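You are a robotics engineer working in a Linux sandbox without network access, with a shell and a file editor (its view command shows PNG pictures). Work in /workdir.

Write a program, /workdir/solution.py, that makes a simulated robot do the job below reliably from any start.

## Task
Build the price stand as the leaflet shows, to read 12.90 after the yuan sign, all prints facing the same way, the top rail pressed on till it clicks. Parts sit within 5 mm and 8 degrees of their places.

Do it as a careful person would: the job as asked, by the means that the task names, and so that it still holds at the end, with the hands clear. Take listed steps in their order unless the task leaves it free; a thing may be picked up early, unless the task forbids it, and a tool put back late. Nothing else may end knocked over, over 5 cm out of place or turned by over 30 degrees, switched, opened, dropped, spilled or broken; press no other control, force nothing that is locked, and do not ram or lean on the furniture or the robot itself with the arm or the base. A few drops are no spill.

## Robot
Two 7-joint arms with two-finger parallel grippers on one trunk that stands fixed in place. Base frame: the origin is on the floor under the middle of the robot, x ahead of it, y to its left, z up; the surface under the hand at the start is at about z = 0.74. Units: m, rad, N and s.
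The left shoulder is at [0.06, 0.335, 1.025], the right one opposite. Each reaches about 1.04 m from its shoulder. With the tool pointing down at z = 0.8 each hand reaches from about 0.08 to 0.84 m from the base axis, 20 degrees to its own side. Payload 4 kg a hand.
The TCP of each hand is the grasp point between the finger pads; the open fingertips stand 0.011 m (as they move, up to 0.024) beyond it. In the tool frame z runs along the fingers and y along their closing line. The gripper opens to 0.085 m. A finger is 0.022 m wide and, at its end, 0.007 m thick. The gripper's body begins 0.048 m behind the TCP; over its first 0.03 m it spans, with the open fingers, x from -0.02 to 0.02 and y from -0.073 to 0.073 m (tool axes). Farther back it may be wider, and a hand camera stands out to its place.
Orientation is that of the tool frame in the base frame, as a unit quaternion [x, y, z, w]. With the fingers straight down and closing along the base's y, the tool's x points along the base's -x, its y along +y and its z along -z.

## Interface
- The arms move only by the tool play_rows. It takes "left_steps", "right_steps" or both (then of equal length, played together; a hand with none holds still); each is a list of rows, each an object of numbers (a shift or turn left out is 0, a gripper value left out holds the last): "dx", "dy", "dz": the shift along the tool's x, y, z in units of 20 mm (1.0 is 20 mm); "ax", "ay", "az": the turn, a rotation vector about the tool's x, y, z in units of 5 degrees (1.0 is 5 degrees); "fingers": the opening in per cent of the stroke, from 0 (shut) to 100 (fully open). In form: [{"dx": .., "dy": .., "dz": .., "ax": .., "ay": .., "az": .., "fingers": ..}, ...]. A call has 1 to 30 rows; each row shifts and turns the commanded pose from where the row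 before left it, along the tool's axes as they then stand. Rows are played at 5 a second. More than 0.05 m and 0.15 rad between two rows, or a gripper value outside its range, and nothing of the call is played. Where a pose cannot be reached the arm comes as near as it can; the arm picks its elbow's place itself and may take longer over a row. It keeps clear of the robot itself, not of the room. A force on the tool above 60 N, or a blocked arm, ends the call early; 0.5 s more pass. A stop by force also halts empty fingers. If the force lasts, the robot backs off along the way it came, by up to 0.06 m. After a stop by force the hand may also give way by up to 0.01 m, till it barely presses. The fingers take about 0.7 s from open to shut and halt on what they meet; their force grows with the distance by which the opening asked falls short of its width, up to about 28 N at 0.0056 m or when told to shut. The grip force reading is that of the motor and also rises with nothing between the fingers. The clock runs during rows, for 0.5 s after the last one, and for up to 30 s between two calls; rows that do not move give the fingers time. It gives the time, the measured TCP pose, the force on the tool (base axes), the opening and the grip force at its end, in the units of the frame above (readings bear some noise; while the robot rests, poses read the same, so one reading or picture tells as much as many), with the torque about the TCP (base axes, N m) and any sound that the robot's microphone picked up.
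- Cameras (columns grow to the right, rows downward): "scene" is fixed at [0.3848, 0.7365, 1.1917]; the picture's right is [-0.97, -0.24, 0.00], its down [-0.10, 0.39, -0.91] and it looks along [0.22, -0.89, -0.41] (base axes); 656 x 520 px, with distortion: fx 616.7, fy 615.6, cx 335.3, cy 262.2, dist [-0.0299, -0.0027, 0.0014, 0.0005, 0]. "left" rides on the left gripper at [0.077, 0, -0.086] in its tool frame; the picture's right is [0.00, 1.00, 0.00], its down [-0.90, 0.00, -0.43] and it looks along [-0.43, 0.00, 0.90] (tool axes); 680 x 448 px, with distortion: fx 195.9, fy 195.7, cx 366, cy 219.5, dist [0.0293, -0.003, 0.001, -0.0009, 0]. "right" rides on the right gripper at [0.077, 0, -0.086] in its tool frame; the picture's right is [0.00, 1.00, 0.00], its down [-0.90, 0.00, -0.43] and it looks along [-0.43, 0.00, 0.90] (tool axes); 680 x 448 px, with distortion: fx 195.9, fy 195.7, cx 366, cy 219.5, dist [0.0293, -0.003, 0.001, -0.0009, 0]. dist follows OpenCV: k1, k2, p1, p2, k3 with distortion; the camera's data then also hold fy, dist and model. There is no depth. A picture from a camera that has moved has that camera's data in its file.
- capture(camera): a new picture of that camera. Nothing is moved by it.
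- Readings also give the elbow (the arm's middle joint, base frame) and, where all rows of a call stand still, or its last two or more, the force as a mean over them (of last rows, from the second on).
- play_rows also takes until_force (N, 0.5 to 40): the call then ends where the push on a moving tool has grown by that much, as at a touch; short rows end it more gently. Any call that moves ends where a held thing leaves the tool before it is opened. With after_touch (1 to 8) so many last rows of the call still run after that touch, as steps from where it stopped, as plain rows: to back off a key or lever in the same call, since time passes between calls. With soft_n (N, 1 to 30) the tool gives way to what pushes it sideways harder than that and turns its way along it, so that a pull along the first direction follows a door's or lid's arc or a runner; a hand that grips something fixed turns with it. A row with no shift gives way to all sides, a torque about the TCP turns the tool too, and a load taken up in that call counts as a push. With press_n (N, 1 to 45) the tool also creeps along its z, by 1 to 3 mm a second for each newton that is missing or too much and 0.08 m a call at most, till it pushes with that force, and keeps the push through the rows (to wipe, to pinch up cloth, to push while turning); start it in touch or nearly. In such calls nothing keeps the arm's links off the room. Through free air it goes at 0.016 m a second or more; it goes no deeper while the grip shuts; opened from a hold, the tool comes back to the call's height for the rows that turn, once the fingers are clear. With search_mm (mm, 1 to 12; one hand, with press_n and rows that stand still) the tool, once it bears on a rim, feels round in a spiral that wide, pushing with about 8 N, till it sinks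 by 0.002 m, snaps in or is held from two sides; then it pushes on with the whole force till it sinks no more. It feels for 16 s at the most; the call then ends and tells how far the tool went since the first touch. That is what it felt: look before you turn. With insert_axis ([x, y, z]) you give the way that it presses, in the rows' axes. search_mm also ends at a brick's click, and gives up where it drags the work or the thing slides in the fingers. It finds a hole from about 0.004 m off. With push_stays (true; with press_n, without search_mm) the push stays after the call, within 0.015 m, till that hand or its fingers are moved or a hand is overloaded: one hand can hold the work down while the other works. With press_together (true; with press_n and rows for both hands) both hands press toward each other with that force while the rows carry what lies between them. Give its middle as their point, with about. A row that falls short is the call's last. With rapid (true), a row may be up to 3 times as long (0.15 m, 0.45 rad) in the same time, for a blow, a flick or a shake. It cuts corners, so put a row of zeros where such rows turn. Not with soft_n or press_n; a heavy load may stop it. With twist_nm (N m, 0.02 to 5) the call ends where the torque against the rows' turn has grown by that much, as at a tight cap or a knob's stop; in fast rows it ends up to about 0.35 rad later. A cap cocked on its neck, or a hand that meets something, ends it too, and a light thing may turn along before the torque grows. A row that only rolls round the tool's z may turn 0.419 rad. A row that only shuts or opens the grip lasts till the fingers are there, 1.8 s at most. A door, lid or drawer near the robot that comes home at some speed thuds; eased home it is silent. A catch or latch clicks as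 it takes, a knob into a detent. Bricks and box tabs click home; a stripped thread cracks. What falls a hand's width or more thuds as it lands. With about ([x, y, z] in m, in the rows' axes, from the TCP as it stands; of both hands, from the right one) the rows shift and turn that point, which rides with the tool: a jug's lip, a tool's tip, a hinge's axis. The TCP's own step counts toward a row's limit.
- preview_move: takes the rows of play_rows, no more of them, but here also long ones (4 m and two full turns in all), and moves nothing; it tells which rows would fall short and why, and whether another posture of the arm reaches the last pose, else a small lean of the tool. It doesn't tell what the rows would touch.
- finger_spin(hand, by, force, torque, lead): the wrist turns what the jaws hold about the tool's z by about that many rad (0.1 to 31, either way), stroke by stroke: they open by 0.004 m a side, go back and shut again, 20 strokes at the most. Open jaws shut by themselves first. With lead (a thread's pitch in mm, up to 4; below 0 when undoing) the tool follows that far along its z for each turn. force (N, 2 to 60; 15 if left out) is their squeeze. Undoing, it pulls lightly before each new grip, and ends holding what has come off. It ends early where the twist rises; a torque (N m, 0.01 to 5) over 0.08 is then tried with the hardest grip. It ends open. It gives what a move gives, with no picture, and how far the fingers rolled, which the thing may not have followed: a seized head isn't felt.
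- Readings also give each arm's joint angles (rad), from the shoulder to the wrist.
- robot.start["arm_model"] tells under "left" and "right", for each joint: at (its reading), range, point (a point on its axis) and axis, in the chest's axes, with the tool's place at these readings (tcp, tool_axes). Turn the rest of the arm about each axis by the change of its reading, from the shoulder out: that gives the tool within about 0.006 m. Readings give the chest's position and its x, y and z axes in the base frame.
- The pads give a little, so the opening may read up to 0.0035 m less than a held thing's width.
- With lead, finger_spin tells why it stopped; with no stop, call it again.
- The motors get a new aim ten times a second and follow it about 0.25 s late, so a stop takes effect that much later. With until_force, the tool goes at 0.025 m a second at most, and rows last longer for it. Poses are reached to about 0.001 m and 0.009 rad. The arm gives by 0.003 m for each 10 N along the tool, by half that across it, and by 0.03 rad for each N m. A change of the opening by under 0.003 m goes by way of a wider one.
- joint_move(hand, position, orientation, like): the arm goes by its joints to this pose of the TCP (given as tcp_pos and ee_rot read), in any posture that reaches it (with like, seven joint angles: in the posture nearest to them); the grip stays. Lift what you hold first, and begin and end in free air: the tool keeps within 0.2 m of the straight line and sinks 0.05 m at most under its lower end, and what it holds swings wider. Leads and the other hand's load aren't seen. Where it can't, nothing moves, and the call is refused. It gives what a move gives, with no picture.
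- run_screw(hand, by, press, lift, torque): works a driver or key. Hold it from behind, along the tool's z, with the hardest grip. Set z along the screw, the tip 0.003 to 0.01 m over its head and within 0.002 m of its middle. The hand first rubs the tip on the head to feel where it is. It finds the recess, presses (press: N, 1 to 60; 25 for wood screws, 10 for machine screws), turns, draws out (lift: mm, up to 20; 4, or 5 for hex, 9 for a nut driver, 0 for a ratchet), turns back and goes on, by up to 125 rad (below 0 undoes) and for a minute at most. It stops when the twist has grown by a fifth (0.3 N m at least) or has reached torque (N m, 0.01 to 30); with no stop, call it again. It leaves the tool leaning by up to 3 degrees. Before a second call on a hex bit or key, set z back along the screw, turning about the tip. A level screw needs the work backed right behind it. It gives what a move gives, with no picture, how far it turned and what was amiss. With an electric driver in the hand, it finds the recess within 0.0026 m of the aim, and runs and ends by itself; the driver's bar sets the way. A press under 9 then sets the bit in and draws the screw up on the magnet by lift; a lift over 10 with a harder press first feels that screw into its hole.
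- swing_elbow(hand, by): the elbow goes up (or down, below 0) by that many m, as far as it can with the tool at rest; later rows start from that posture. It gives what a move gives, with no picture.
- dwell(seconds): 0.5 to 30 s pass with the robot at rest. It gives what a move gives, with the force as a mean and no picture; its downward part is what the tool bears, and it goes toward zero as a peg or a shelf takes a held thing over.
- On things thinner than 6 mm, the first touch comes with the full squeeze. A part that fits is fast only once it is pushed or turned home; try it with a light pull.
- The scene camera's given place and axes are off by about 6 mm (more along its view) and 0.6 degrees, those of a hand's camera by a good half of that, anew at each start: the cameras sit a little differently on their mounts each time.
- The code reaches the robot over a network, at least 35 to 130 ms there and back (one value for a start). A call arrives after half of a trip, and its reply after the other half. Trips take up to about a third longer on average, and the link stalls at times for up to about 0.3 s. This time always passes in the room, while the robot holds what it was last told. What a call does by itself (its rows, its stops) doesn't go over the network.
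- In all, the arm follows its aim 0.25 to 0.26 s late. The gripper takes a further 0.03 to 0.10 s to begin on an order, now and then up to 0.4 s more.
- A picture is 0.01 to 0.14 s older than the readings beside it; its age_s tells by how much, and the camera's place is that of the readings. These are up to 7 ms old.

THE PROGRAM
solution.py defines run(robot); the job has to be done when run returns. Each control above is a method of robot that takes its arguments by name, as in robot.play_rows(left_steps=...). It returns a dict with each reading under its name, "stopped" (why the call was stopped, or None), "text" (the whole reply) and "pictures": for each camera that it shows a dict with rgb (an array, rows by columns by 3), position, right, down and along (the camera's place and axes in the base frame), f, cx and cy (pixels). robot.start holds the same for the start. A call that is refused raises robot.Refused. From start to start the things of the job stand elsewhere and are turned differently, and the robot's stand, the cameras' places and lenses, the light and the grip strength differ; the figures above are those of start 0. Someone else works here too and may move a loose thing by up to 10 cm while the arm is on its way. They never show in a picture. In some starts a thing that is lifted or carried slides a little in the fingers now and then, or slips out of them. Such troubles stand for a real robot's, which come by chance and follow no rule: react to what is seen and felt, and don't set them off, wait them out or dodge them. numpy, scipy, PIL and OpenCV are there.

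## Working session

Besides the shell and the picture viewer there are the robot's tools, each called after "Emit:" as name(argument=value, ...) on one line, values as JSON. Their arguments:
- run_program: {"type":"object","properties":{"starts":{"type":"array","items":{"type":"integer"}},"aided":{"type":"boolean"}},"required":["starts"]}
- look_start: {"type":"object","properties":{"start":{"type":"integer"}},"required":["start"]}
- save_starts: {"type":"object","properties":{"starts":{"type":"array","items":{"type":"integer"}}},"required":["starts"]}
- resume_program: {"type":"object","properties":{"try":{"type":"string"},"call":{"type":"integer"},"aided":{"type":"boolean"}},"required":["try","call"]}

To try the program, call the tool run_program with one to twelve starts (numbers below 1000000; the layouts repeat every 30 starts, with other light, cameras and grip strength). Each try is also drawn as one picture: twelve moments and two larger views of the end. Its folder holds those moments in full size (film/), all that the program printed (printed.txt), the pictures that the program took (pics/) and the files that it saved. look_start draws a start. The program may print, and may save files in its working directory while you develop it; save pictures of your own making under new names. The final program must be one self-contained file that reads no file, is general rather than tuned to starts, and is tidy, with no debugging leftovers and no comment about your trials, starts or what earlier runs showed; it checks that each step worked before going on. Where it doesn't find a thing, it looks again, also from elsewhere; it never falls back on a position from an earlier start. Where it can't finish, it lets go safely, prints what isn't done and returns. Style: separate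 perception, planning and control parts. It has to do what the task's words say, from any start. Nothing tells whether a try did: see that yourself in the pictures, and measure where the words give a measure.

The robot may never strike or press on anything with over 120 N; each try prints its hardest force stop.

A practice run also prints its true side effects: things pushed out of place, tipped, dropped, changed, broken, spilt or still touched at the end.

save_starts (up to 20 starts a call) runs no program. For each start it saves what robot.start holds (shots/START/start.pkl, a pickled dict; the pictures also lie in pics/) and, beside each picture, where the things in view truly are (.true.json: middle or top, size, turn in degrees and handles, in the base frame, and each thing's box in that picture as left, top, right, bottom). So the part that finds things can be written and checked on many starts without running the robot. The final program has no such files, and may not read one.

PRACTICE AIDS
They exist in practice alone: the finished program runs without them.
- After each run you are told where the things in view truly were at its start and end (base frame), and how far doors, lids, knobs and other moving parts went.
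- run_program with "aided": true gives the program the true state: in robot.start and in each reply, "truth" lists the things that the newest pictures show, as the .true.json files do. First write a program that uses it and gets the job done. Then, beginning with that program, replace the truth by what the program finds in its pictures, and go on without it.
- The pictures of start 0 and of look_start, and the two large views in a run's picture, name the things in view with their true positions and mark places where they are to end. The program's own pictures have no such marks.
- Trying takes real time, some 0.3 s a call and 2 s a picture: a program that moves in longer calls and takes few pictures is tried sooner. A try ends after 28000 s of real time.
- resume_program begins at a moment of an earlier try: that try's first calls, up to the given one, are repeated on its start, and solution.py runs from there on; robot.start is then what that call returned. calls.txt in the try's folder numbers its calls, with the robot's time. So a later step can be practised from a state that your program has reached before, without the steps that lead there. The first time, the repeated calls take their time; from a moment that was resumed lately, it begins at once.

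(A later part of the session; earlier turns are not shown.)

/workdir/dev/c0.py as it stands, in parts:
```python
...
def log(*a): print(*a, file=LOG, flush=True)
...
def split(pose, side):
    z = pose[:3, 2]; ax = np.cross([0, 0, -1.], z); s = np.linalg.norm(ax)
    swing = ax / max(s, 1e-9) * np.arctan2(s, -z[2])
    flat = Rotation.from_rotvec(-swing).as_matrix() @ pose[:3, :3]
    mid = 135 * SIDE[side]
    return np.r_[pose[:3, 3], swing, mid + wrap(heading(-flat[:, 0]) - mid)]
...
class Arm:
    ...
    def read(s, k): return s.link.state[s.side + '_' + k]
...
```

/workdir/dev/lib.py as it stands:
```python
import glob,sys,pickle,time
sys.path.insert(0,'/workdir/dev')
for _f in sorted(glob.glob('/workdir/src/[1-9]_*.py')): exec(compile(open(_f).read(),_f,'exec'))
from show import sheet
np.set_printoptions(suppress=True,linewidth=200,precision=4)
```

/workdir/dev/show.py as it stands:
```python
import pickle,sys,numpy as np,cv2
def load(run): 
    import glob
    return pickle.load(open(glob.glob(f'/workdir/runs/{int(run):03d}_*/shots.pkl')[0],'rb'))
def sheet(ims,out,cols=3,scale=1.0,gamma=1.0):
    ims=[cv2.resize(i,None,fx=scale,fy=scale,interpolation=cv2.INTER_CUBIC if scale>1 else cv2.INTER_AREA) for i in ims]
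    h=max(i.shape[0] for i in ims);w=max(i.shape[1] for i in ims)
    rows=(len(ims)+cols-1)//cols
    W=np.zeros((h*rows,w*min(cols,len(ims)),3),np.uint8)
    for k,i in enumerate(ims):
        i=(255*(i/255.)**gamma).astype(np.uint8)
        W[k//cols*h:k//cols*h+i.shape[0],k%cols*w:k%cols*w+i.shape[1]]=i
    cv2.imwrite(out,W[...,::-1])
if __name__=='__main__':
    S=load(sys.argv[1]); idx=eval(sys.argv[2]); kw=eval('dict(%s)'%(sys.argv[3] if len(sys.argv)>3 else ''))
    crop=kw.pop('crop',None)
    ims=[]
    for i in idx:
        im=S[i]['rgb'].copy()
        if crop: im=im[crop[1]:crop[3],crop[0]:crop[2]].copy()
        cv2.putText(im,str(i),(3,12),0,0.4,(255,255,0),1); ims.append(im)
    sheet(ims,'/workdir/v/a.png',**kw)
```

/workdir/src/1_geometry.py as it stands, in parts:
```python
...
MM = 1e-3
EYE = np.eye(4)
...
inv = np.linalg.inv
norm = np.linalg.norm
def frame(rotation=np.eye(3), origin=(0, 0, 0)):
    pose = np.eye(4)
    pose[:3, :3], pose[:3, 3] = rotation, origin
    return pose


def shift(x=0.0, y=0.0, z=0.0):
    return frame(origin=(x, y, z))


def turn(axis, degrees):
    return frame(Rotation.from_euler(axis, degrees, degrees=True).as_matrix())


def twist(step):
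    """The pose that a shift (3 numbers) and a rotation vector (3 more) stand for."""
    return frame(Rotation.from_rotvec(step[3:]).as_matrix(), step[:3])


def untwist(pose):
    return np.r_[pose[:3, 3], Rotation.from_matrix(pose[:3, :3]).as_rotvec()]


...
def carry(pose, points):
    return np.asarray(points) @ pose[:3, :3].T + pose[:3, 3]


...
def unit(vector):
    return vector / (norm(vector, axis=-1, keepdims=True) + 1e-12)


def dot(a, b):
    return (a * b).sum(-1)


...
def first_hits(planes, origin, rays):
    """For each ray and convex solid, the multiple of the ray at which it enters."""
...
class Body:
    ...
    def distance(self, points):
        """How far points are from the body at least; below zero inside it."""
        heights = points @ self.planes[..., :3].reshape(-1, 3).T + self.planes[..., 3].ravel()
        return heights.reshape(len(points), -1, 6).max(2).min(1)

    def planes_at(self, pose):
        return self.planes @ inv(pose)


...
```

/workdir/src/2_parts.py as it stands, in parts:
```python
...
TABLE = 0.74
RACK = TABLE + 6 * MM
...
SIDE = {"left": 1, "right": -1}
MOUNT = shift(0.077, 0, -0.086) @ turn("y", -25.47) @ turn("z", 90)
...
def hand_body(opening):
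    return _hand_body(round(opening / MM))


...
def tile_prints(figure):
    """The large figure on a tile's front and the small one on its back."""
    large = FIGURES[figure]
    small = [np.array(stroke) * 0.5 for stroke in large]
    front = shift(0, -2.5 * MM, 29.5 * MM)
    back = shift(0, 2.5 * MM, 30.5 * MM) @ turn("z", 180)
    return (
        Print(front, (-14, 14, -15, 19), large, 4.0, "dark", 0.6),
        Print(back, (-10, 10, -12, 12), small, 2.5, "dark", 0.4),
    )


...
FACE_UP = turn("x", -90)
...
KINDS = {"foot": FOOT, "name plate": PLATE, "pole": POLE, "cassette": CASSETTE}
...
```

View /workdir/v/a.png

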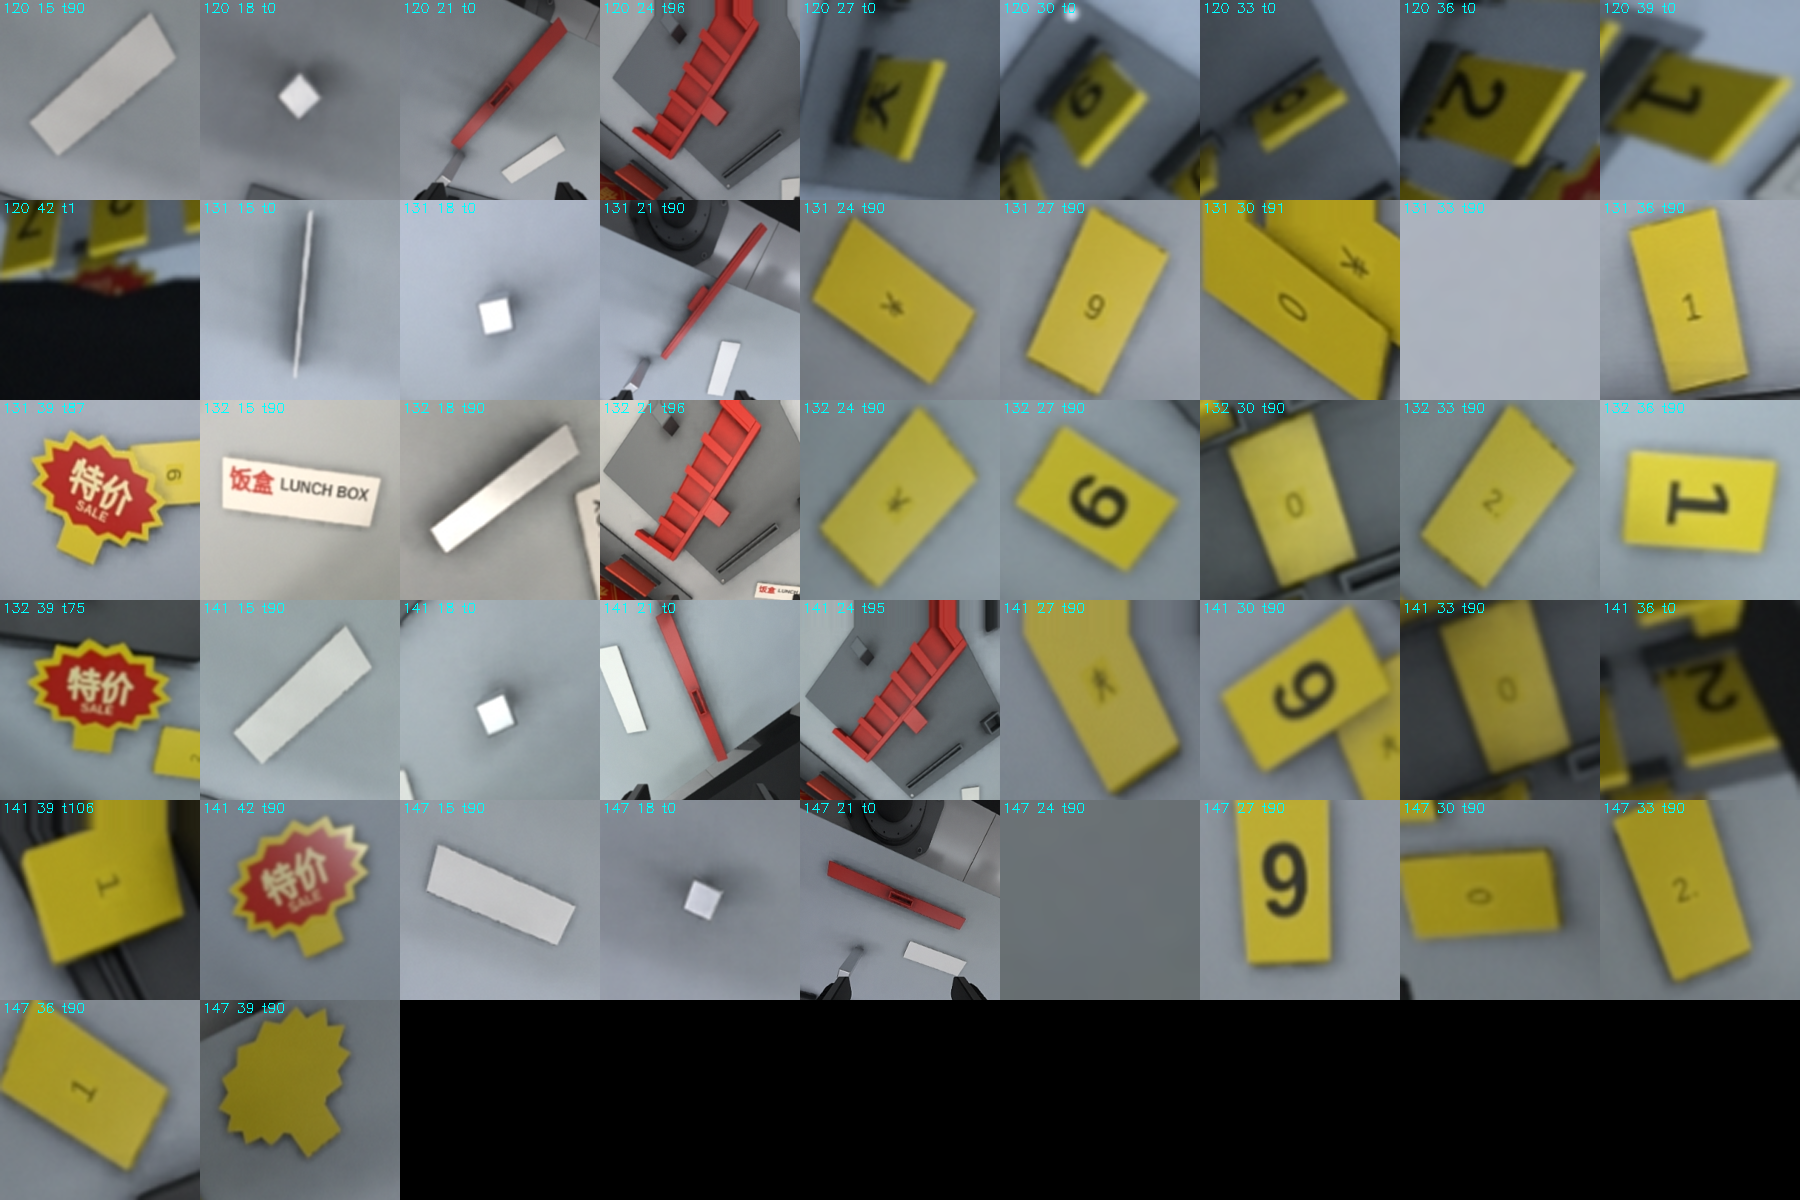

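```bash
cd /workdir; sed -i 's/np.array(stroke) \* 0.5 for/np.array(stroke) * 0.33 for/; s/Print(back, (-10, 10, -12, 12), small, 2.5, "dark", 0.4)/Print(back, (-8, 8, -8, 8), small, 2.0, "dark", 0.2)/; s/back = shift(0, 2.5 \* MM, 30.5 \* MM)/back = shift(0, 2.5 * MM, 31 * MM)/' src/2_parts.py
cat > src/3_perception.py <<'E'
# ======================================================================================
# Perception
#
# A part is first found roughly by its colour in several views. Its outline is then fitted
# to the edges in the pictures, and its print tells which way round it is.
# ======================================================================================

HUES = {"red": (0, 1), "yellow": (1, 2), "vivid": (0, 2)}  # the stronger and weaker channel
ALIKE = {"red": ("red", "vivid"), "yellow": ("yellow", "vivid"), "vivid": tuple(HUES)}
RESTS = (EYE, FACE_UP, turn("y", 90))


def slack(x, y, z, round_x, round_y, round_z):
    """How unsure a pose is along (mm) and round (degrees) its own axes."""
    return np.r_[np.array([x, y, z]) * MM, np.radians([round_x, round_y, round_z])]


STANDING = slack(10, 10, 0.5, 1, 0.3, 5)
LOOSE = slack(10, 10, 10, 10, 10, 10)


def level(rgb, look):
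    """A measure that grows evenly with the share of a pixel that has the look."""
    if look in HUES:
        return rgb[..., HUES[look][0]] - rgb[..., HUES[look][1]]
    return rgb[..., 0] if look == "light" else -rgb.mean(-1)


def strength(rgb, look):
    """The same measure, freed from how well the spot is lit."""
    if look in HUES:
        return 3 * level(rgb, look) / (rgb[..., HUES[look]].sum(-1) + 0.15)
    return 2 * np.log(abs(level(rgb, look)) + 0.3) * (1 if look == "light" else -1)


def sample(image, pixels):
    """The image's values at an array of pixel places with two leading axes."""
    return cv2.remap(image, pixels.astype(np.float32), None, cv2.INTER_LINEAR)


class Scene:
    """What is known of the table: where the parts are, and what else stands there."""

    def __init__(self):
        self.poses = {}
        self.fixtures = []
        self.mounts = {side: EYE for side in SIDE}

    def bodies(self, but=(), changed=None):
        """The body, pose and look of everything known."""
        poses = self.poses | (changed or {})
        parts = [(KINDS[n].body, pose, KINDS[n].look) for n, pose in poses.items() if n not in but]
        return parts + self.fixtures


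class View:
    """One picture of a hand's camera, with the hands as they stood."""

    def __init__(self, side, picture, hands, scene):
        self.side, self.scene = side, scene
        self.tool = hands[side][1]
        self.hands = [(body, pose, "dark") for body, pose in hands.values()]
        self.focal = np.array([picture["f"], picture.get("fy", picture["f"])])
        self.centre = np.array([picture["cx"], picture["cy"]])
        self.dist = picture.get("dist", (0, 0, 0, 0, 0))
        self.size = np.array(picture["rgb"].shape[1::-1])
        rgb = picture["rgb"].astype(np.float32)
        self.rgb = rgb / self._table_colour(rgb)
        self._evidence = {}

    @staticmethod
    def _table_colour(rgb):
        pixels = rgb[: len(rgb) // 2 : 3, ::3].reshape(-1, 3)
        pale = pixels[np.ptp(pixels, axis=1) < 0.3 * pixels.max(1)]
        return np.percentile(pale if len(pale) else pixels, 80, axis=0).astype(np.float32) + 1

    @property
    def pose(self):
        return self.tool @ MOUNT @ self.scene.mounts[self.side]

    def project(self, points, border=2):
        """The pixels of points, their depths, and whether they are in the picture."""
        local = carry(inv(self.pose), points)
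        depth = local[..., 2]
        x, y = np.moveaxis(local[..., :2] / np.maximum(depth, MM)[..., None], -1, 0)
        k1, k2, p1, p2, _ = self.dist
        r2 = np.minimum(x * x + y * y, 6)
        gain = 1 + r2 * (k1 + r2 * k2)
        bent = [x * gain + 2 * p1 * x * y + p2 * (r2 + 2 * x * x)]
        bent += [y * gain + 2 * p2 * x * y + p1 * (r2 + 2 * y * y)]
        pixels = np.stack(bent, -1) * self.focal + self.centre
        inside = ((pixels > border) & (pixels < self.size - 1 - border)).all(-1)
        return pixels, depth, inside & (depth > 0.01) & (r2 < 6)

    def evidence(self, look):
        """For each pixel, how surely (0 to 1) it has the look."""
        if look not in self._evidence:
            if look == "light":
                value = level(self.rgb, look)
                ground = cv2.morphologyEx(value, cv2.MORPH_OPEN, np.ones((61, 61), np.uint8))
                value = (value / np.maximum(ground, 0.9) - 1.05) / 0.15
            elif look == "dark":
                value = (0.68 - self.rgb.max(-1)) / 0.15
            else:
                value = (strength(self.rgb, look) - 0.35) / 0.4
            value = np.clip(value, 0, 1)
            if look in ("yellow", "vivid"):
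                value = cv2.morphologyEx(value, cv2.MORPH_CLOSE, np.ones((5, 5), np.uint8))
            self._evidence[look] = cv2.GaussianBlur(cv2.dilate(value, None), (0, 0), 1)
        return self._evidence[look]

    def screen(self, look, bodies):
        """For each pixel, the depth behind which known things hide or mimic the look."""
        limit = np.full(self.size[::-1], 9.0, np.float32)
        patches = []
        for body, pose, own_look in bodies + self.hands:
            for lattice in carry(pose, body.lattices) if own_look else ():
                pixels, depth, inside = self.project(lattice, border=-150)
                if inside.sum() > 2:
                    mimic = own_look in ALIKE.get(look, (look,))
                    patches.append((0.0 if mimic else depth[inside].max(), pixels[inside]))
        for depth, pixels in sorted(patches, key=lambda patch: -patch[0]):
            cv2.fillConvexPoly(limit, cv2.convexHull(pixels.round().astype(np.int32)), depth)
        return cv2.erode(limit, np.ones((5, 5), np.uint8))


class ColourField:
    """How well the views agree that something with a look is at a point."""

    def __init__(self, look, views, bodies):
        self.layers = [(view, view.evidence(look), view.screen(look, bodies)) for view in views]

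    def __call__(self, points):
        total = seen = 0.0
        for view, evidence, screen in self.layers:
            pixels, depth, inside = view.project(points)
            inside &= depth < sample(screen, pixels)
            total, seen = total + inside * sample(evidence, pixels), seen + inside
        return (total / np.maximum(seen + 0.2, 1.8)) ** 2


def probes(kind, rest, rng, count=40):
    """A part laid on the origin, points that then show its look, and points in free air."""
    body = kind.body
    corners = carry(rest, body.corners.reshape(-1, 3))
    low, high = corners.min(0), corners.max(0)
    laid = shift(*-(low + high)[:2] / 2, -low[2]) @ rest
    half = (high - low) / 2 + 12 * MM
    points = rng.uniform(-half * [1, 1, 0], half * [1, 1, 2], (20000, 3))
    if kind.look == "light":
        points[:, 2] = (high - low)[2] - 0.5 * MM
    away = body.distance(carry(inv(laid), points))
    return laid, points[away < 0][:count], points[(away > 5 * MM) & (away < 12 * MM)][:count]


def search(kind, views, bodies, area, count, fallen=False):
    """The likeliest rough poses of a part within an area (x0, x1, y0, y1)."""
    rng = np.random.default_rng(0)
    field = ColourField(kind.look, views, bodies)
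    found = []
    for rest in RESTS if fallen else RESTS[:1]:
        laid, solid, air = probes(kind, rest, rng)
        points = np.r_[solid, air]

        def rate(states):
            turns = Rotation.from_euler("xyz", states[:, 3:]).as_matrix()
            values = field(points @ turns.transpose(0, 2, 1) + states[:, None, :3])
            tilt = norm(states[:, 3:5], axis=1)
            return values[:, : len(solid)].mean(1) - values[:, len(solid) :].mean(1) - 0.1 * tilt

        floors = (TABLE, RACK, TABLE + 18 * MM) if fallen else (TABLE, RACK)
        states = seed_states(field, solid, area, floors, rng)
        steps = slack(8, 8, 3, 8 * fallen, 8 * fallen, 0)
        steps[5] = 8 * MM / max(norm(solid[:, :2], axis=1).max(), 0.02)
        states, scores = climb(rate, states, steps, 3 * count + 8, rng)
        for state, score in zip(states, scores):
            pose = frame(Rotation.from_euler("xyz", state[3:]).as_matrix(), state[:3])
            found.append((score, pose @ laid))
    found.sort(key=lambda pair: -pair[0])
    middles = np.array([carry(pose, kind.body.middle) for _, pose in found]).reshape(-1, 3)
    return [found[k][1] for k in apart(middles, 0.02, count) if found[k][0] > 0.1]


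def seed_states(field, solid, area, floors, rng, tries=60000, count=2000):
    """Random places and headings that put some point of the part on its colour."""
    anchors = solid[rng.integers(len(solid), size=tries)]
    spots = np.c_[rng.uniform(area[::2], area[1::2], (tries, 2)), rng.choice(floors, tries)]
    values = field((spots + anchors * Z).reshape(-1, 100, 3)).ravel() ** 2 + 1e-9
    picks = rng.choice(tries, count, p=values / values.sum())
    angles = np.c_[np.zeros((count, 2)), rng.uniform(-np.pi, np.pi, count)]
    places = spots[picks] - Rotation.from_rotvec(angles).apply(anchors[picks] * (X + Y))
    return np.c_[places, angles]


def climb(rate, states, steps, count, rng, brood=24):
    """Improves the best few states that lie apart by ever smaller random steps."""
    states = states[np.argsort(-rate(states))]
    states = states[apart(states[:, :2], 0.015, count)]
    for scale in np.geomspace(1, 0.12, 12):
        moves = rng.normal(size=(len(states), brood, 6)) * steps * scale
        moves[:, 0] = 0
        trials = states[:, None] + moves
        trials[..., 2] = np.maximum(trials[..., 2], TABLE)
        scores = rate(trials.reshape(-1, 6)).reshape(len(states), brood)
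        states = trials[np.arange(len(states)), scores.argmax(1)]
    return states, scores.max(1)


def apart(points, distance, count):
    """The numbers of the first points that keep a distance from each other."""
    free, kept = np.ones(len(points), bool), []
    while free.any() and len(kept) < count:
        kept.append(free.argmax())
        free &= norm(points - points[kept[-1]], axis=1) > distance
    return kept


def outline(view, kind, pose, others):
    """Visible edge points of a part, their directions, their outward normals, and whether
    the part is sure to have more of its look there than what lies beside it."""
    body, eye, axes = kind.body, view.pose[:3, 3], pose[:3, :3].T
    points, along = carry(pose, body.points), body.along @ axes
    one, two = body.one @ axes, body.two @ axes
    shown = [dot(face, points - eye) < 0 for face in (one, two)]
    top = [seen & (face[:, 2] > 0.7) for seen, face in zip(shown, (one, two))]
    bright = (top[0] != top[1]) & (kind.look == "light")
    outward = np.where(np.where(bright, top[0], shown[0])[:, None], two, one)
    out = unit(np.cross(along, points - eye))
    out *= np.sign(dot(out, outward))[:, None]
    points = points + kind.bevel * (out - one - two) * (shown[0] != shown[1])[:, None]
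    keep = np.flatnonzero(((shown[0] != shown[1]) | bright) & view.project(points)[2])
    if len(keep):
        sight = points[keep] - eye
        step = out[keep] * norm(sight, axis=1, keepdims=True) / view.focal[0]
        clear = np.ones(len(keep), bool)
        for k in (0.5, 2.5):
            beside = sight + k * step + kind.bevel * out[keep]
            clear &= np.isinf(first_hits(body.planes_at(pose), eye, beside)).all(1) | bright[keep]
        for other, other_pose, look in others + view.hands:
            if in_the_way(other, other_pose, eye, sight):
                limit = np.inf if look in ALIKE.get(kind.look, (kind.look,)) else 1.0
                planes = other.planes_at(other_pose)
                clear &= first_hits(planes, eye, sight - 1.5 * step).min(1) >= 1.0
                clear &= first_hits(planes, eye, sight + 2.5 * step).min(1) >= limit
        keep = keep[clear]
    return points[keep], along[keep], out[keep], bright[keep] | (kind.look != "light")


def in_the_way(body, pose, eye, sight):
    middle = carry(pose, body.middle) - eye
    nearest = np.maximum(unit(sight) @ middle, 0).max()
    return middle @ middle - nearest**2 < (body.radius + 5 * MM) ** 2


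def match_edges(view, kind, pose, others, reach):
    """Looks for the outline's edges within reach pixels. Gives the points, their normals in
    pixels per metre, the offsets in pixels (nan where there is no edge) and their weights."""
    points, along, out, sure = outline(view, kind, pose, others)
    pixels, _, inside = view.project(points, border=reach + 4)
    if not inside.any():
        return np.empty((0, 3)), np.empty((0, 3)), np.empty(0), np.empty(0)
    points, along, out, sure, pixels = (a[inside] for a in (points, along, out, sure, pixels))
    tangent, across = ((view.project(points + 1e-4 * a)[0] - pixels) / 1e-4 for a in (along, out))
    weights = np.minimum(norm(tangent, axis=1) * 2.5 * MM / 3, 1)
    tangent = unit(tangent)
    normal = tangent[:, ::-1] * [1, -1]
    normal *= np.sign(dot(normal, across))[:, None]
    steps = np.arange(-reach - 2.5, reach + 2.6, 0.5)
    line = pixels[:, None] + steps[:, None] * normal[:, None]
    rgb = sum(sample(view.rgb, line + k * tangent[:, None]) for k in (-0.7, 0, 0.7)) / 3
    values = strength(rgb, kind.look)
    drops, places = values[:, 3:-7] - values[:, 7:-3], steps[5:-5]
    rated = np.where(sure[:, None], drops, abs(drops)) * np.exp(-0.35 * (places / reach) ** 2)
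    drop = drops[np.arange(len(drops)), rated.argmax(1)]
    peak = offsets = places[rated.argmax(1)]
    slopes = np.maximum(-np.diff(level(rgb, kind.look)) * np.sign(drop)[:, None], 0) + 1e-6
    for _ in range(3):
        window = slopes * np.exp(-0.5 * ((steps[1:] - 0.25 - offsets[:, None]) / 1.2) ** 2)
        offsets = window @ (steps[1:] - 0.25) / window.sum(1)
    least = 0.2 if kind.look in HUES else 0.08
    good = (np.where(sure, drop, abs(drop)) > least) & (abs(offsets - peak) < 1.3)
    return points, out * dot(normal, across)[:, None], np.where(good, offsets, np.nan), weights


def leverage(pose, points, normals):
    """How the offsets change as a pose shifts and turns in its own axes."""
    local = normals @ pose[:3, :3]
    return np.c_[local, np.cross(carry(inv(pose), points), local)]


def fit(scene, views, guesses, reaches=(6, 4, 2.5, 2), calibrate=False):
    """Fits parts, given as name: (pose, slack), to the views; with calibrate, the cameras'
    mounts too. Gives the parts' poses."""
    unknown = dict(guesses)
    if calibrate:
        unknown |= {side: (EYE, slack(3, 3, 3, 0.4, 0.4, 0.4)) for side in SIDE}
    now = {name: scene.mounts.get(name, pose) for name, (pose, _) in unknown.items()}
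    block = {name: slice(6 * k, 6 * k + 6) for k, name in enumerate(unknown)}
    prior = np.concatenate([loose for _, loose in unknown.values()]) ** -2
    for reach in reaches:
        poses, rows = {name: now[name] for name in guesses}, []
        for name, view in itertools.product(guesses, views):
            others = scene.bodies(but=[name], changed=poses)
            points, normals, offsets, weights = match_edges(view, KINDS[name], now[name], others, reach)
            slope = np.zeros((len(points), len(prior)))
            slope[:, block[name]] = leverage(now[name], points, normals)
            if calibrate:
                slope[:, block[view.side]] = -leverage(view.pose, points, normals)
            rows.append(np.c_[slope, offsets, weights][np.isfinite(offsets)])
        rows = np.concatenate(rows)
        slope, offsets, weights = rows[:, :-2], rows[:, -2], rows[:, -1]
        drift = np.concatenate([untwist(inv(unknown[name][0]) @ now[name]) for name in unknown])
        step = np.zeros(len(prior))
        for scale in (0.6, 0.3, 0.2, 0.2):
            trust = slope.T * weights / (1 + ((offsets - slope @ step) / (scale * reach)) ** 2)
            step = np.linalg.solve(trust @ slope + np.diag(prior), trust @ offsets - prior * drift)
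        now = {name: now[name] @ twist(step[block[name]]) for name in unknown}
        scene.mounts |= {side: now[side] for side in SIDE if calibrate}
    return {name: now[name] for name in guesses}


def support(scene, views, name, pose):
    """The share of a part's visible outline that lies on edges in the views."""
    hit, total = 0.0, 8.0
    for view in views:
        _, _, offsets, weights = match_edges(view, KINDS[name], pose, scene.bodies(but=[name]), 2)
        hit += weights @ np.exp(-0.5 * np.nan_to_num(offsets / 0.7, nan=9) ** 2)
        total += weights.sum()
    return hit / total


def print_match(scene, views, kind, pose, but):
    """How much better a part's prints explain the views than blank faces would; each
    well-seen view adds about 1 if they are there and about -1 if not."""
    total = 0.0
    for view, mark in itertools.product(views, kind.prints):
        points, eye = carry(pose, mark.points), view.pose[:3, 3]
        facing = -dot(unit(points.mean(0) - eye), pose[:3, :3] @ mark.normal)
        pixels, _, seen = view.project(points)
        if facing < 0.2 or not seen.any():
            continue
        for body, other, _ in scene.bodies(but=[but]) + view.hands:
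            if in_the_way(body, other, eye, points - eye):
                seen &= first_hits(body.planes_at(other), eye, points - eye).min(1) > 1
        if seen.mean() > 0.4:
            values = strength(sample(view.rgb, pixels[None, seen])[0], mark.look)
            ink = mark.ink[seen] - mark.ink[seen].mean()
            if ink.std() > 0.3 * mark.ink.std() and ink @ values > 0:
                likeness = np.corrcoef(ink, values)[0, 1]
                depth = min(ink @ values / (ink @ ink), 1)
                total += 2 * facing * seen.mean() * likeness * depth
            total -= 0.5 * facing * seen.mean()
    return total


E
python3 - <<'E'
p='/workdir/src/1_geometry.py'; s=open(p).read()
s=s.replace('''    def planes_at(self, pose):''','''    @cached_property
    def lattices(self):
        """For each solid, points along its edges and diagonals."""
        i, j = np.triu_indices(8, 1)
        a, b = self.corners[:, i], self.corners[:, j]
        return np.concatenate([self.corners, (2 * a + b) / 3, (a + 2 * b) / 3], axis=1)

    def planes_at(self, pose):''')
open(p,'w').write(s)
E
cat >> dev/lib.py <<'E'
TRUE={'price stand foot':'foot','square pole':'pole','figure cassette':'cassette','yuan sign tile':'tile yuan','figure one tile':'tile 1','figure two tile':'tile 2','figure nine tile':'tile 9','figure nought tile':'tile 0','sale star':'star','name plate':'name plate','top rail':'top rail','figure five tile':'tile 5','figure seven tile':'tile 7'}
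def tpose(t): return shift(t['centre'][0],t['centre'][1],t['foot_top_z'][0])@turn('z',t['yaw'])
def camT(s):
    U,_,V=np.linalg.svd(np.c_[s['right'],s['down'],s['along']]); return frame(U@V,s['position'])
def mkview(s,scene,given=False):
    r=s['read']; hands={h:(hand_body(r[h+'_gripper_width']),frame(Rotation.from_quat(r[h+'_ee_rot']).as_matrix(),r[h+'_tcp_pos'])) for h in SIDE}
    if given: hands[s['cam']]=(hands[s['cam']][0],camT(s)@inv(MOUNT))
    v=View(s['cam'],s,hands,scene); v.raw=s['rgb']; return v
def draw(v,poses,sc=2,edges=True,rows=448):
    im=cv2.resize(v.raw[:rows],None,fx=sc,fy=sc,interpolation=cv2.INTER_CUBIC)
    for n,p in poses.items():
        n=n.split('#')[0]
        P,N,o,w=match_edges(v,KINDS[n],p,v.scene.bodies(but=[n]),2)
        for q,e in zip(((v.project(P)[0]+.5)*sc-.5).round().astype(int),o): cv2.circle(im,tuple(map(int,q)),0 if sc<2 else 1,(0,255,0) if abs(e)<.8 else (255,0,255),-1)
    return im
def show6(p): return np.r_[p[:3,3]*1000,Rotation.from_matrix(p[:3,:3]).as_euler('xyz',degrees=True)].round(1)
E
cat > dev/t1.py <<'E'
exec(open('/workdir/dev/lib.py').read())
for run in sys.argv[1:]:
  S=pickle.load(open(f'/workdir/runs/015_start{run}/shots.pkl','rb'))[:14]
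  T={TRUE[t['name']]:tpose(t) for s in S for t in s['truth'] if t['name'] in TRUE}
  for given in (False,True):
    scene=Scene(); V=[mkview(s,scene,given) for s in S]; scene.poses=dict(T)
    t=time.time()
    P=fit(scene,V,{n:(p,STANDING) for n,p in T.items() if n not in('foot','top rail','pole','name plate')},(10,8,6,4,3,2,2),True); scene.poses|=P
    print(run,given,round(time.time()-t,1),[show6(m) for m in scene.mounts.values()],[(camT(S[i])[:3,3]-(mkview(S[i],scene).tool@MOUNT)[:3,3]).round(4)*1000 for i in (0,8)])
    scene.poses|=fit(scene,V,{n:(T[n],STANDING) for n in ('foot','top rail','pole','name plate')})
    for n in ('foot','top rail','pole','name plate','cassette','star','tile 1','tile yuan'): print('   %-10s'%n,((scene.poses[n][:3,3]-T[n][:3,3])*1000).round(1),show6(inv(T[n])@scene.poses[n])[3:],[round(float(support(scene,[v for v in V if v.side==h],n,scene.poses[n])),2) for h in SIDE])
sheet([draw(V[i],scene.poses,rows=300) for i in (1,2,8,9)],'/workdir/v/a.png',cols=1)
E
python3 dev/t1.py 131 141
```

```text
131 False 6.4 [array([ 0.6, -2.4, -3.1, -0.1,  0. , -0.1]), array([ 0.8, -1.6, -2.6,  0.2,  0.4,  0.3])] [array([-0.7,  1. ,  0.9]), array([-0.3, -0.1, -0.2])]
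   foot       [-0.3 -0.8 -0.5] [ 0.2 -0.1  0.3] [0.65, 0.84]
   top rail   [1.4 0.3 0.5] [-0.8  0.1 -0. ] [0.74, 0.62]
   pole       [-0.5 -0.4 -0.2] [-0.7 -0.3  1. ] [0.47, 0.45]
   name plate [-0.4  0.5 -0.6] [-0.3  0.1 -0.1] [0.7, 0.66]
   cassette   [ 1.2  1.2 -0.3] [ 0.5  0.2 -0. ] [0.83, 0.88]
   star       [-1.3  0.3 -0. ] [-1.4 -0.1 -0.8] [0.46, 0.47]
   tile 1     [ 0.7 -0.2 -0.5] [ 0.6 -0.   1.2] [0.6, 0.6]
   tile yuan  [0.1 1.  0.1] [ 0.2 -0.   0.6] [0.58, 0.7]
131 True 6.0 [array([-1.3, -3.1, -3.4, -0.1,  0.3, -0.3]), array([ 1.2, -1.4, -2.9,  0.3,  0.4,  0.2])] [array([-0.7,  1. ,  0.9]), array([-0.3, -0.1, -0.2])]
   foot       [-0.   0.1  0.2] [-0.2  0.3  0.4] [0.59, 0.81]
   top rail   [0.7 1.6 0.8] [0.1 0.1 0.2] [0.72, 0.67]
   pole       [-0.5 -0.3  0.1] [-0.2 -0.5  2.6] [0.45, 0.44]
   name plate [-2.   1.  -0.3] [-1.9  0.1  0.3] [0.58, 0.56]
   cassette   [ 1.   2.3 -0.1] [0.4 0.2 0.2] [0.82, 0.85]
   star       [-0.7  1.   0.1] [-1.4 -0.1 -0.3] [0.47, 0.47]
   tile 1     [0.6 0.8 0. ] [ 0.6 -0.   1.4] [0.6, 0.59]
   tile yuan  [ 0.   1.2 -0.2] [ 0.1 -0.   0.7] [0.54, 0.73]
141 False 6.2 [array([ 1.2, -0.3, -0.8,  0.1,  0.1,  0. ]), array([-3. ,  1.8,  1.8, -0.2,  0.1, -0.2])] [array([-0.8,  0.9,  0.8]), array([-0.1,  0.3,  0. ])]
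   foot       [ 0.6 -0.2 -0.6] [-0.9 -0.   0.1] [0.7, 0.8]
   top rail   [0.2 0.4 1. ] [ 0.2 -0.4 -0.2] [0.8, 0.64]
   pole       [-2.9 -0.5 -0.2] [-2.4 -0.4  0.9] [0.46, 0.42]
   name plate [-2.9  0.1 -0.2] [-4.9  0.2  0.2] [0.78, 0.55]
   cassette   [ 0.7  0.5 -0. ] [ 0.5 -0.2 -0.3] [0.87, 0.7]
   star       [-2.6  0.5  0. ] [-3.  -0.  -0.4] [0.43, 0.63]
   tile 1     [ 3.5 -0.1 -0.2] [3.3 0.  0.5] [0.48, 0.58]
   tile yuan  [-0.7  0.6 -0.3] [-0.4 -0.   0.8] [0.52, 0.58]
141 True 5.5 [array([ 1.6, -1. , -0.8,  0.1,  0. ,  0. ]), array([-3. ,  2. ,  1.9, -0.1,  0.1, -0.1])] [array([-0.8,  0.9,  0.8]), array([-0.1,  0.3,  0. ])]
   foot       [-0.4  0.3 -0.6] [-0.9 -0.   0.2] [0.85, 0.82]
   top rail   [-1.1  1.2  1. ] [ 0.3 -0.2 -0.1] [0.8, 0.68]
   pole       [-3.1  0.5 -0.3] [-1.8 -0.4  0.4] [0.48, 0.43]
   name plate [2.3 1.4 0.2] [5.5 0.1 0.2] [0.82, 0.55]
   cassette   [-0.5  1.8 -0.2] [0.4 0.  0. ] [0.9, 0.74]
   star       [-3.1  1.2 -0.1] [-3.  -0.  -0.3] [0.39, 0.62]
   tile 1     [ 3.   0.5 -0. ] [ 3.4 -0.   0.6] [0.46, 0.58]
   tile yuan  [-1.2  1.4 -0.2] [-0.4 -0.   0.8] [0.55, 0.59]
```

```bash
cd /workdir; cat > dev/t2.py <<'E'
exec(open('/workdir/dev/lib.py').read())
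for run in sys.argv[1:]:
  S=pickle.load(open(f'/workdir/runs/015_start{run}/shots.pkl','rb'))[:14]
  T={TRUE[t['name']]:tpose(t) for s in S for t in s['truth'] if t['name'] in TRUE}
  for i,s in enumerate(S):
    scene=Scene(); v=mkview(s,scene,True); scene.poses=dict(T)
    fit(scene,[v],{n:(p,slack(.05,.05,.05,.05,.05,.05) if n not in('foot','top rail') else slack(.3,.3,.1,.05,.05,.3)) for n,p in T.items()},(10,8,6,4,3,2,2),True)
    print(run,i,s['cam'],show6(scene.mounts[s['cam']]),((camT(s)[:3,3]-(mkview(s,scene).tool@MOUNT)[:3,3])*1000).round(1),np.degrees(untwist(inv(mkview(s,scene).tool@MOUNT)@camT(s))[3:]).round(2),s.get('age_s'),[round(float(support(scene,[v],n,T[n])),2) for n in ('foot','cassette','tile 1','tile 9')])
E
python3 dev/t2.py 141 131
```

```text
141 0 left [ 1.4  0.2 -0.5  0.1 -0.1  0.1] [-0.8  0.9  0.8] [ 0.1   0.07 -0.11] 0.017 [0.7, 0.7, 0.0, 0.52]
141 1 left [ 0.6 -0.4  0.1  0.1 -0.   0.1] [-1.2  1.3  0.7] [-0.07  0.07 -0.11] 0.018 [0.73, 0.87, 0.5, 0.08]
141 2 left [ 1.1 -0.  -0.3  0.1 -0.1  0.1] [-1.1  0.9  0.6] [-0.04  0.09 -0.08] 0.03 [0.64, 0.86, 0.61, 0.0]
141 3 left [ 1.2 -1.6 -1.2  0.2 -0.1  0.1] [-1.2  1.3  1.1] [ 0.01  0.07 -0.14] 0.026 [0.8, 0.79, 0.0, 0.0]
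141 4 left [ 1.3 -4.2 -0.9 -0.2  0.2  0.2] [-1.7  0.7  1. ] [-0.08  0.01  0.01] 0.031 [0.55, 0.61, 0.0, 0.26]
141 5 left [ 1.  -2.7 -0.8 -0.  -0.   0.1] [-0.9  1.3  0.6] [-0.06  0.04 -0.15] 0.029 [0.73, 0.83, 0.54, 0.44]
141 6 left [ 1.5 -0.1 -0.6  0.3 -0.2  0.1] [-2.4 -1.1  0.4] [-0.1   0.07  0.05] 0.041 [0.8, 0.67, 0.0, 0.0]
141 7 right [-2.6  3.2  0.9  0.1 -0.  -0.1] [-0.6  0.5 -0.2] [-0.12  0.11 -0.07] 0.033 [0.63, 0.0, 0.42, 0.54]
141 8 right [-4.1  3.4  1.5  0.   0.2 -0.1] [-0.1  0.3  0. ] [-0.    0.03 -0.06] 0.035 [0.68, 0.66, 0.4, 0.55]
141 9 right [-4.5  3.4  1.8  0.1  0.2  0. ] [-0.9  0.5 -0.6] [-0.1   0.01 -0.14] 0.033 [0.84, 0.72, 0.4, 0.0]
141 10 right [-3.4  4.   1.7  0.1  0.3 -0.1] [-0.6  0.9 -0.3] [-0.05  0.03 -0.16] 0.024 [0.91, 0.0, 0.52, 0.47]
141 11 right [-0.6  2.6  3.5  0.3 -0.1 -0.2] [-0.5  0.8  0.2] [-0.09  0.09 -0.14] 0.039 [0.64, 0.0, 0.47, 0.51]
141 12 right [-3.   2.2  1.4 -0.2  0.3 -0. ] [-0.7  0.3 -0.2] [-0.08  0.03 -0.11] 0.036 [0.85, 0.75, 0.23, 0.52]
141 13 right [-4.   1.6  2.1 -0.4  0.3 -0. ] [-0.8  0.1  0.2] [-0.05  0.02 -0.11] 0.032 [0.55, 0.46, 0.0, 0.54]
131 0 left [ 1.6 -0.5 -1.2  0.1 -0.2 -0.1] [-0.7  1.   0.9] [ 0.06 -0.03  0.08] 0.118 [0.7, 0.67, 0.0, 0.57]
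131 1 left [-0.6 -1.9 -1.1  0.2 -0.  -0.2] [-0.8  1.2  0.7] [-0.18 -0.01  0.02] 0.122 [0.36, 0.72, 0.45, 0.43]
131 2 left [ 0.8 -1.9 -0.6  0.2 -0.2 -0.2] [-1.3  1.   0.9] [-0.17 -0.03  0.01] 0.096 [0.53, 0.77, 0.57, 0.0]
131 3 left [-1.3 -3.5 -2.7 -0.1  0.2  0. ] [-0.8  1.1  1.3] [ 0.02  0.05 -0.1 ] 0.114 [0.83, 0.77, 0.0, 0.0]
131 4 left [-1.3 -4.6 -3.3 -0.4  0.1 -0.3] [-1.2  0.5  0.9] [-0.01 -0.13  0.16] 0.099 [0.73, 0.0, 0.0, 0.04]
131 5 left [ 0.1 -4.1 -2.  -0.1 -0.1 -0.1] [-1.   1.3  0.4] [0.06 0.05 0.05] 0.117 [0.7, 0.72, 0.56, 0.51]
131 6 left [-0.4 -0.8 -2.1  0.2 -0.   0.2] [-1.3  1.3  1.2] [-0.02 -0.14 -0.05] 0.091 [0.9, 0.73, 0.0, 0.0]
131 7 right [ 0.1 -1.7 -3.5  0.2  0.3  0.2] [-0.3  1.1  0. ] [-0.14  0.1   0.09] 0.1 [0.84, 0.0, 0.48, 0.39]
131 8 right [ 0.2 -1.1 -3.   0.3  0.4  0.2] [-0.3 -0.1 -0.2] [-0.07  0.07  0.06] 0.094 [0.62, 0.88, 0.49, 0.56]
131 9 right [ 0.9 -0.2 -3.   0.5  0.3  0.2] [ 0.   0.3 -0.4] [-0.12  0.06  0.16] 0.091 [0.8, 0.86, 0.53, 0.69]
131 10 right [ 2.4 -0.2 -3.3  0.3  0.2  0.3] [-0.8  0.8  0.1] [-0.01  0.11 -0.05] 0.099 [0.89, 0.0, 0.41, 0.52]
131 11 right [ 3.3 -2.2 -3.   0.1  0.2  0.2] [-0.5  1.1  0.3] [ 0.1   0.01 -0.03] 0.097 [0.87, 0.0, 0.0, 0.57]
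131 12 right [ 2.  -2.8 -3.5  0.   0.2  0.3] [-0.3  0.3 -0.1] [-0.02  0.09  0.05] 0.106 [0.87, 0.83, 0.53, 0.66]
131 13 right [ 2.2 -2.  -3.1 -0.1  0.3  0.4] [-1.4  1.4 -0.6] [-0.09  0.09  0.08] 0.097 [0.76, 0.71, 0.33, 0.45]
```

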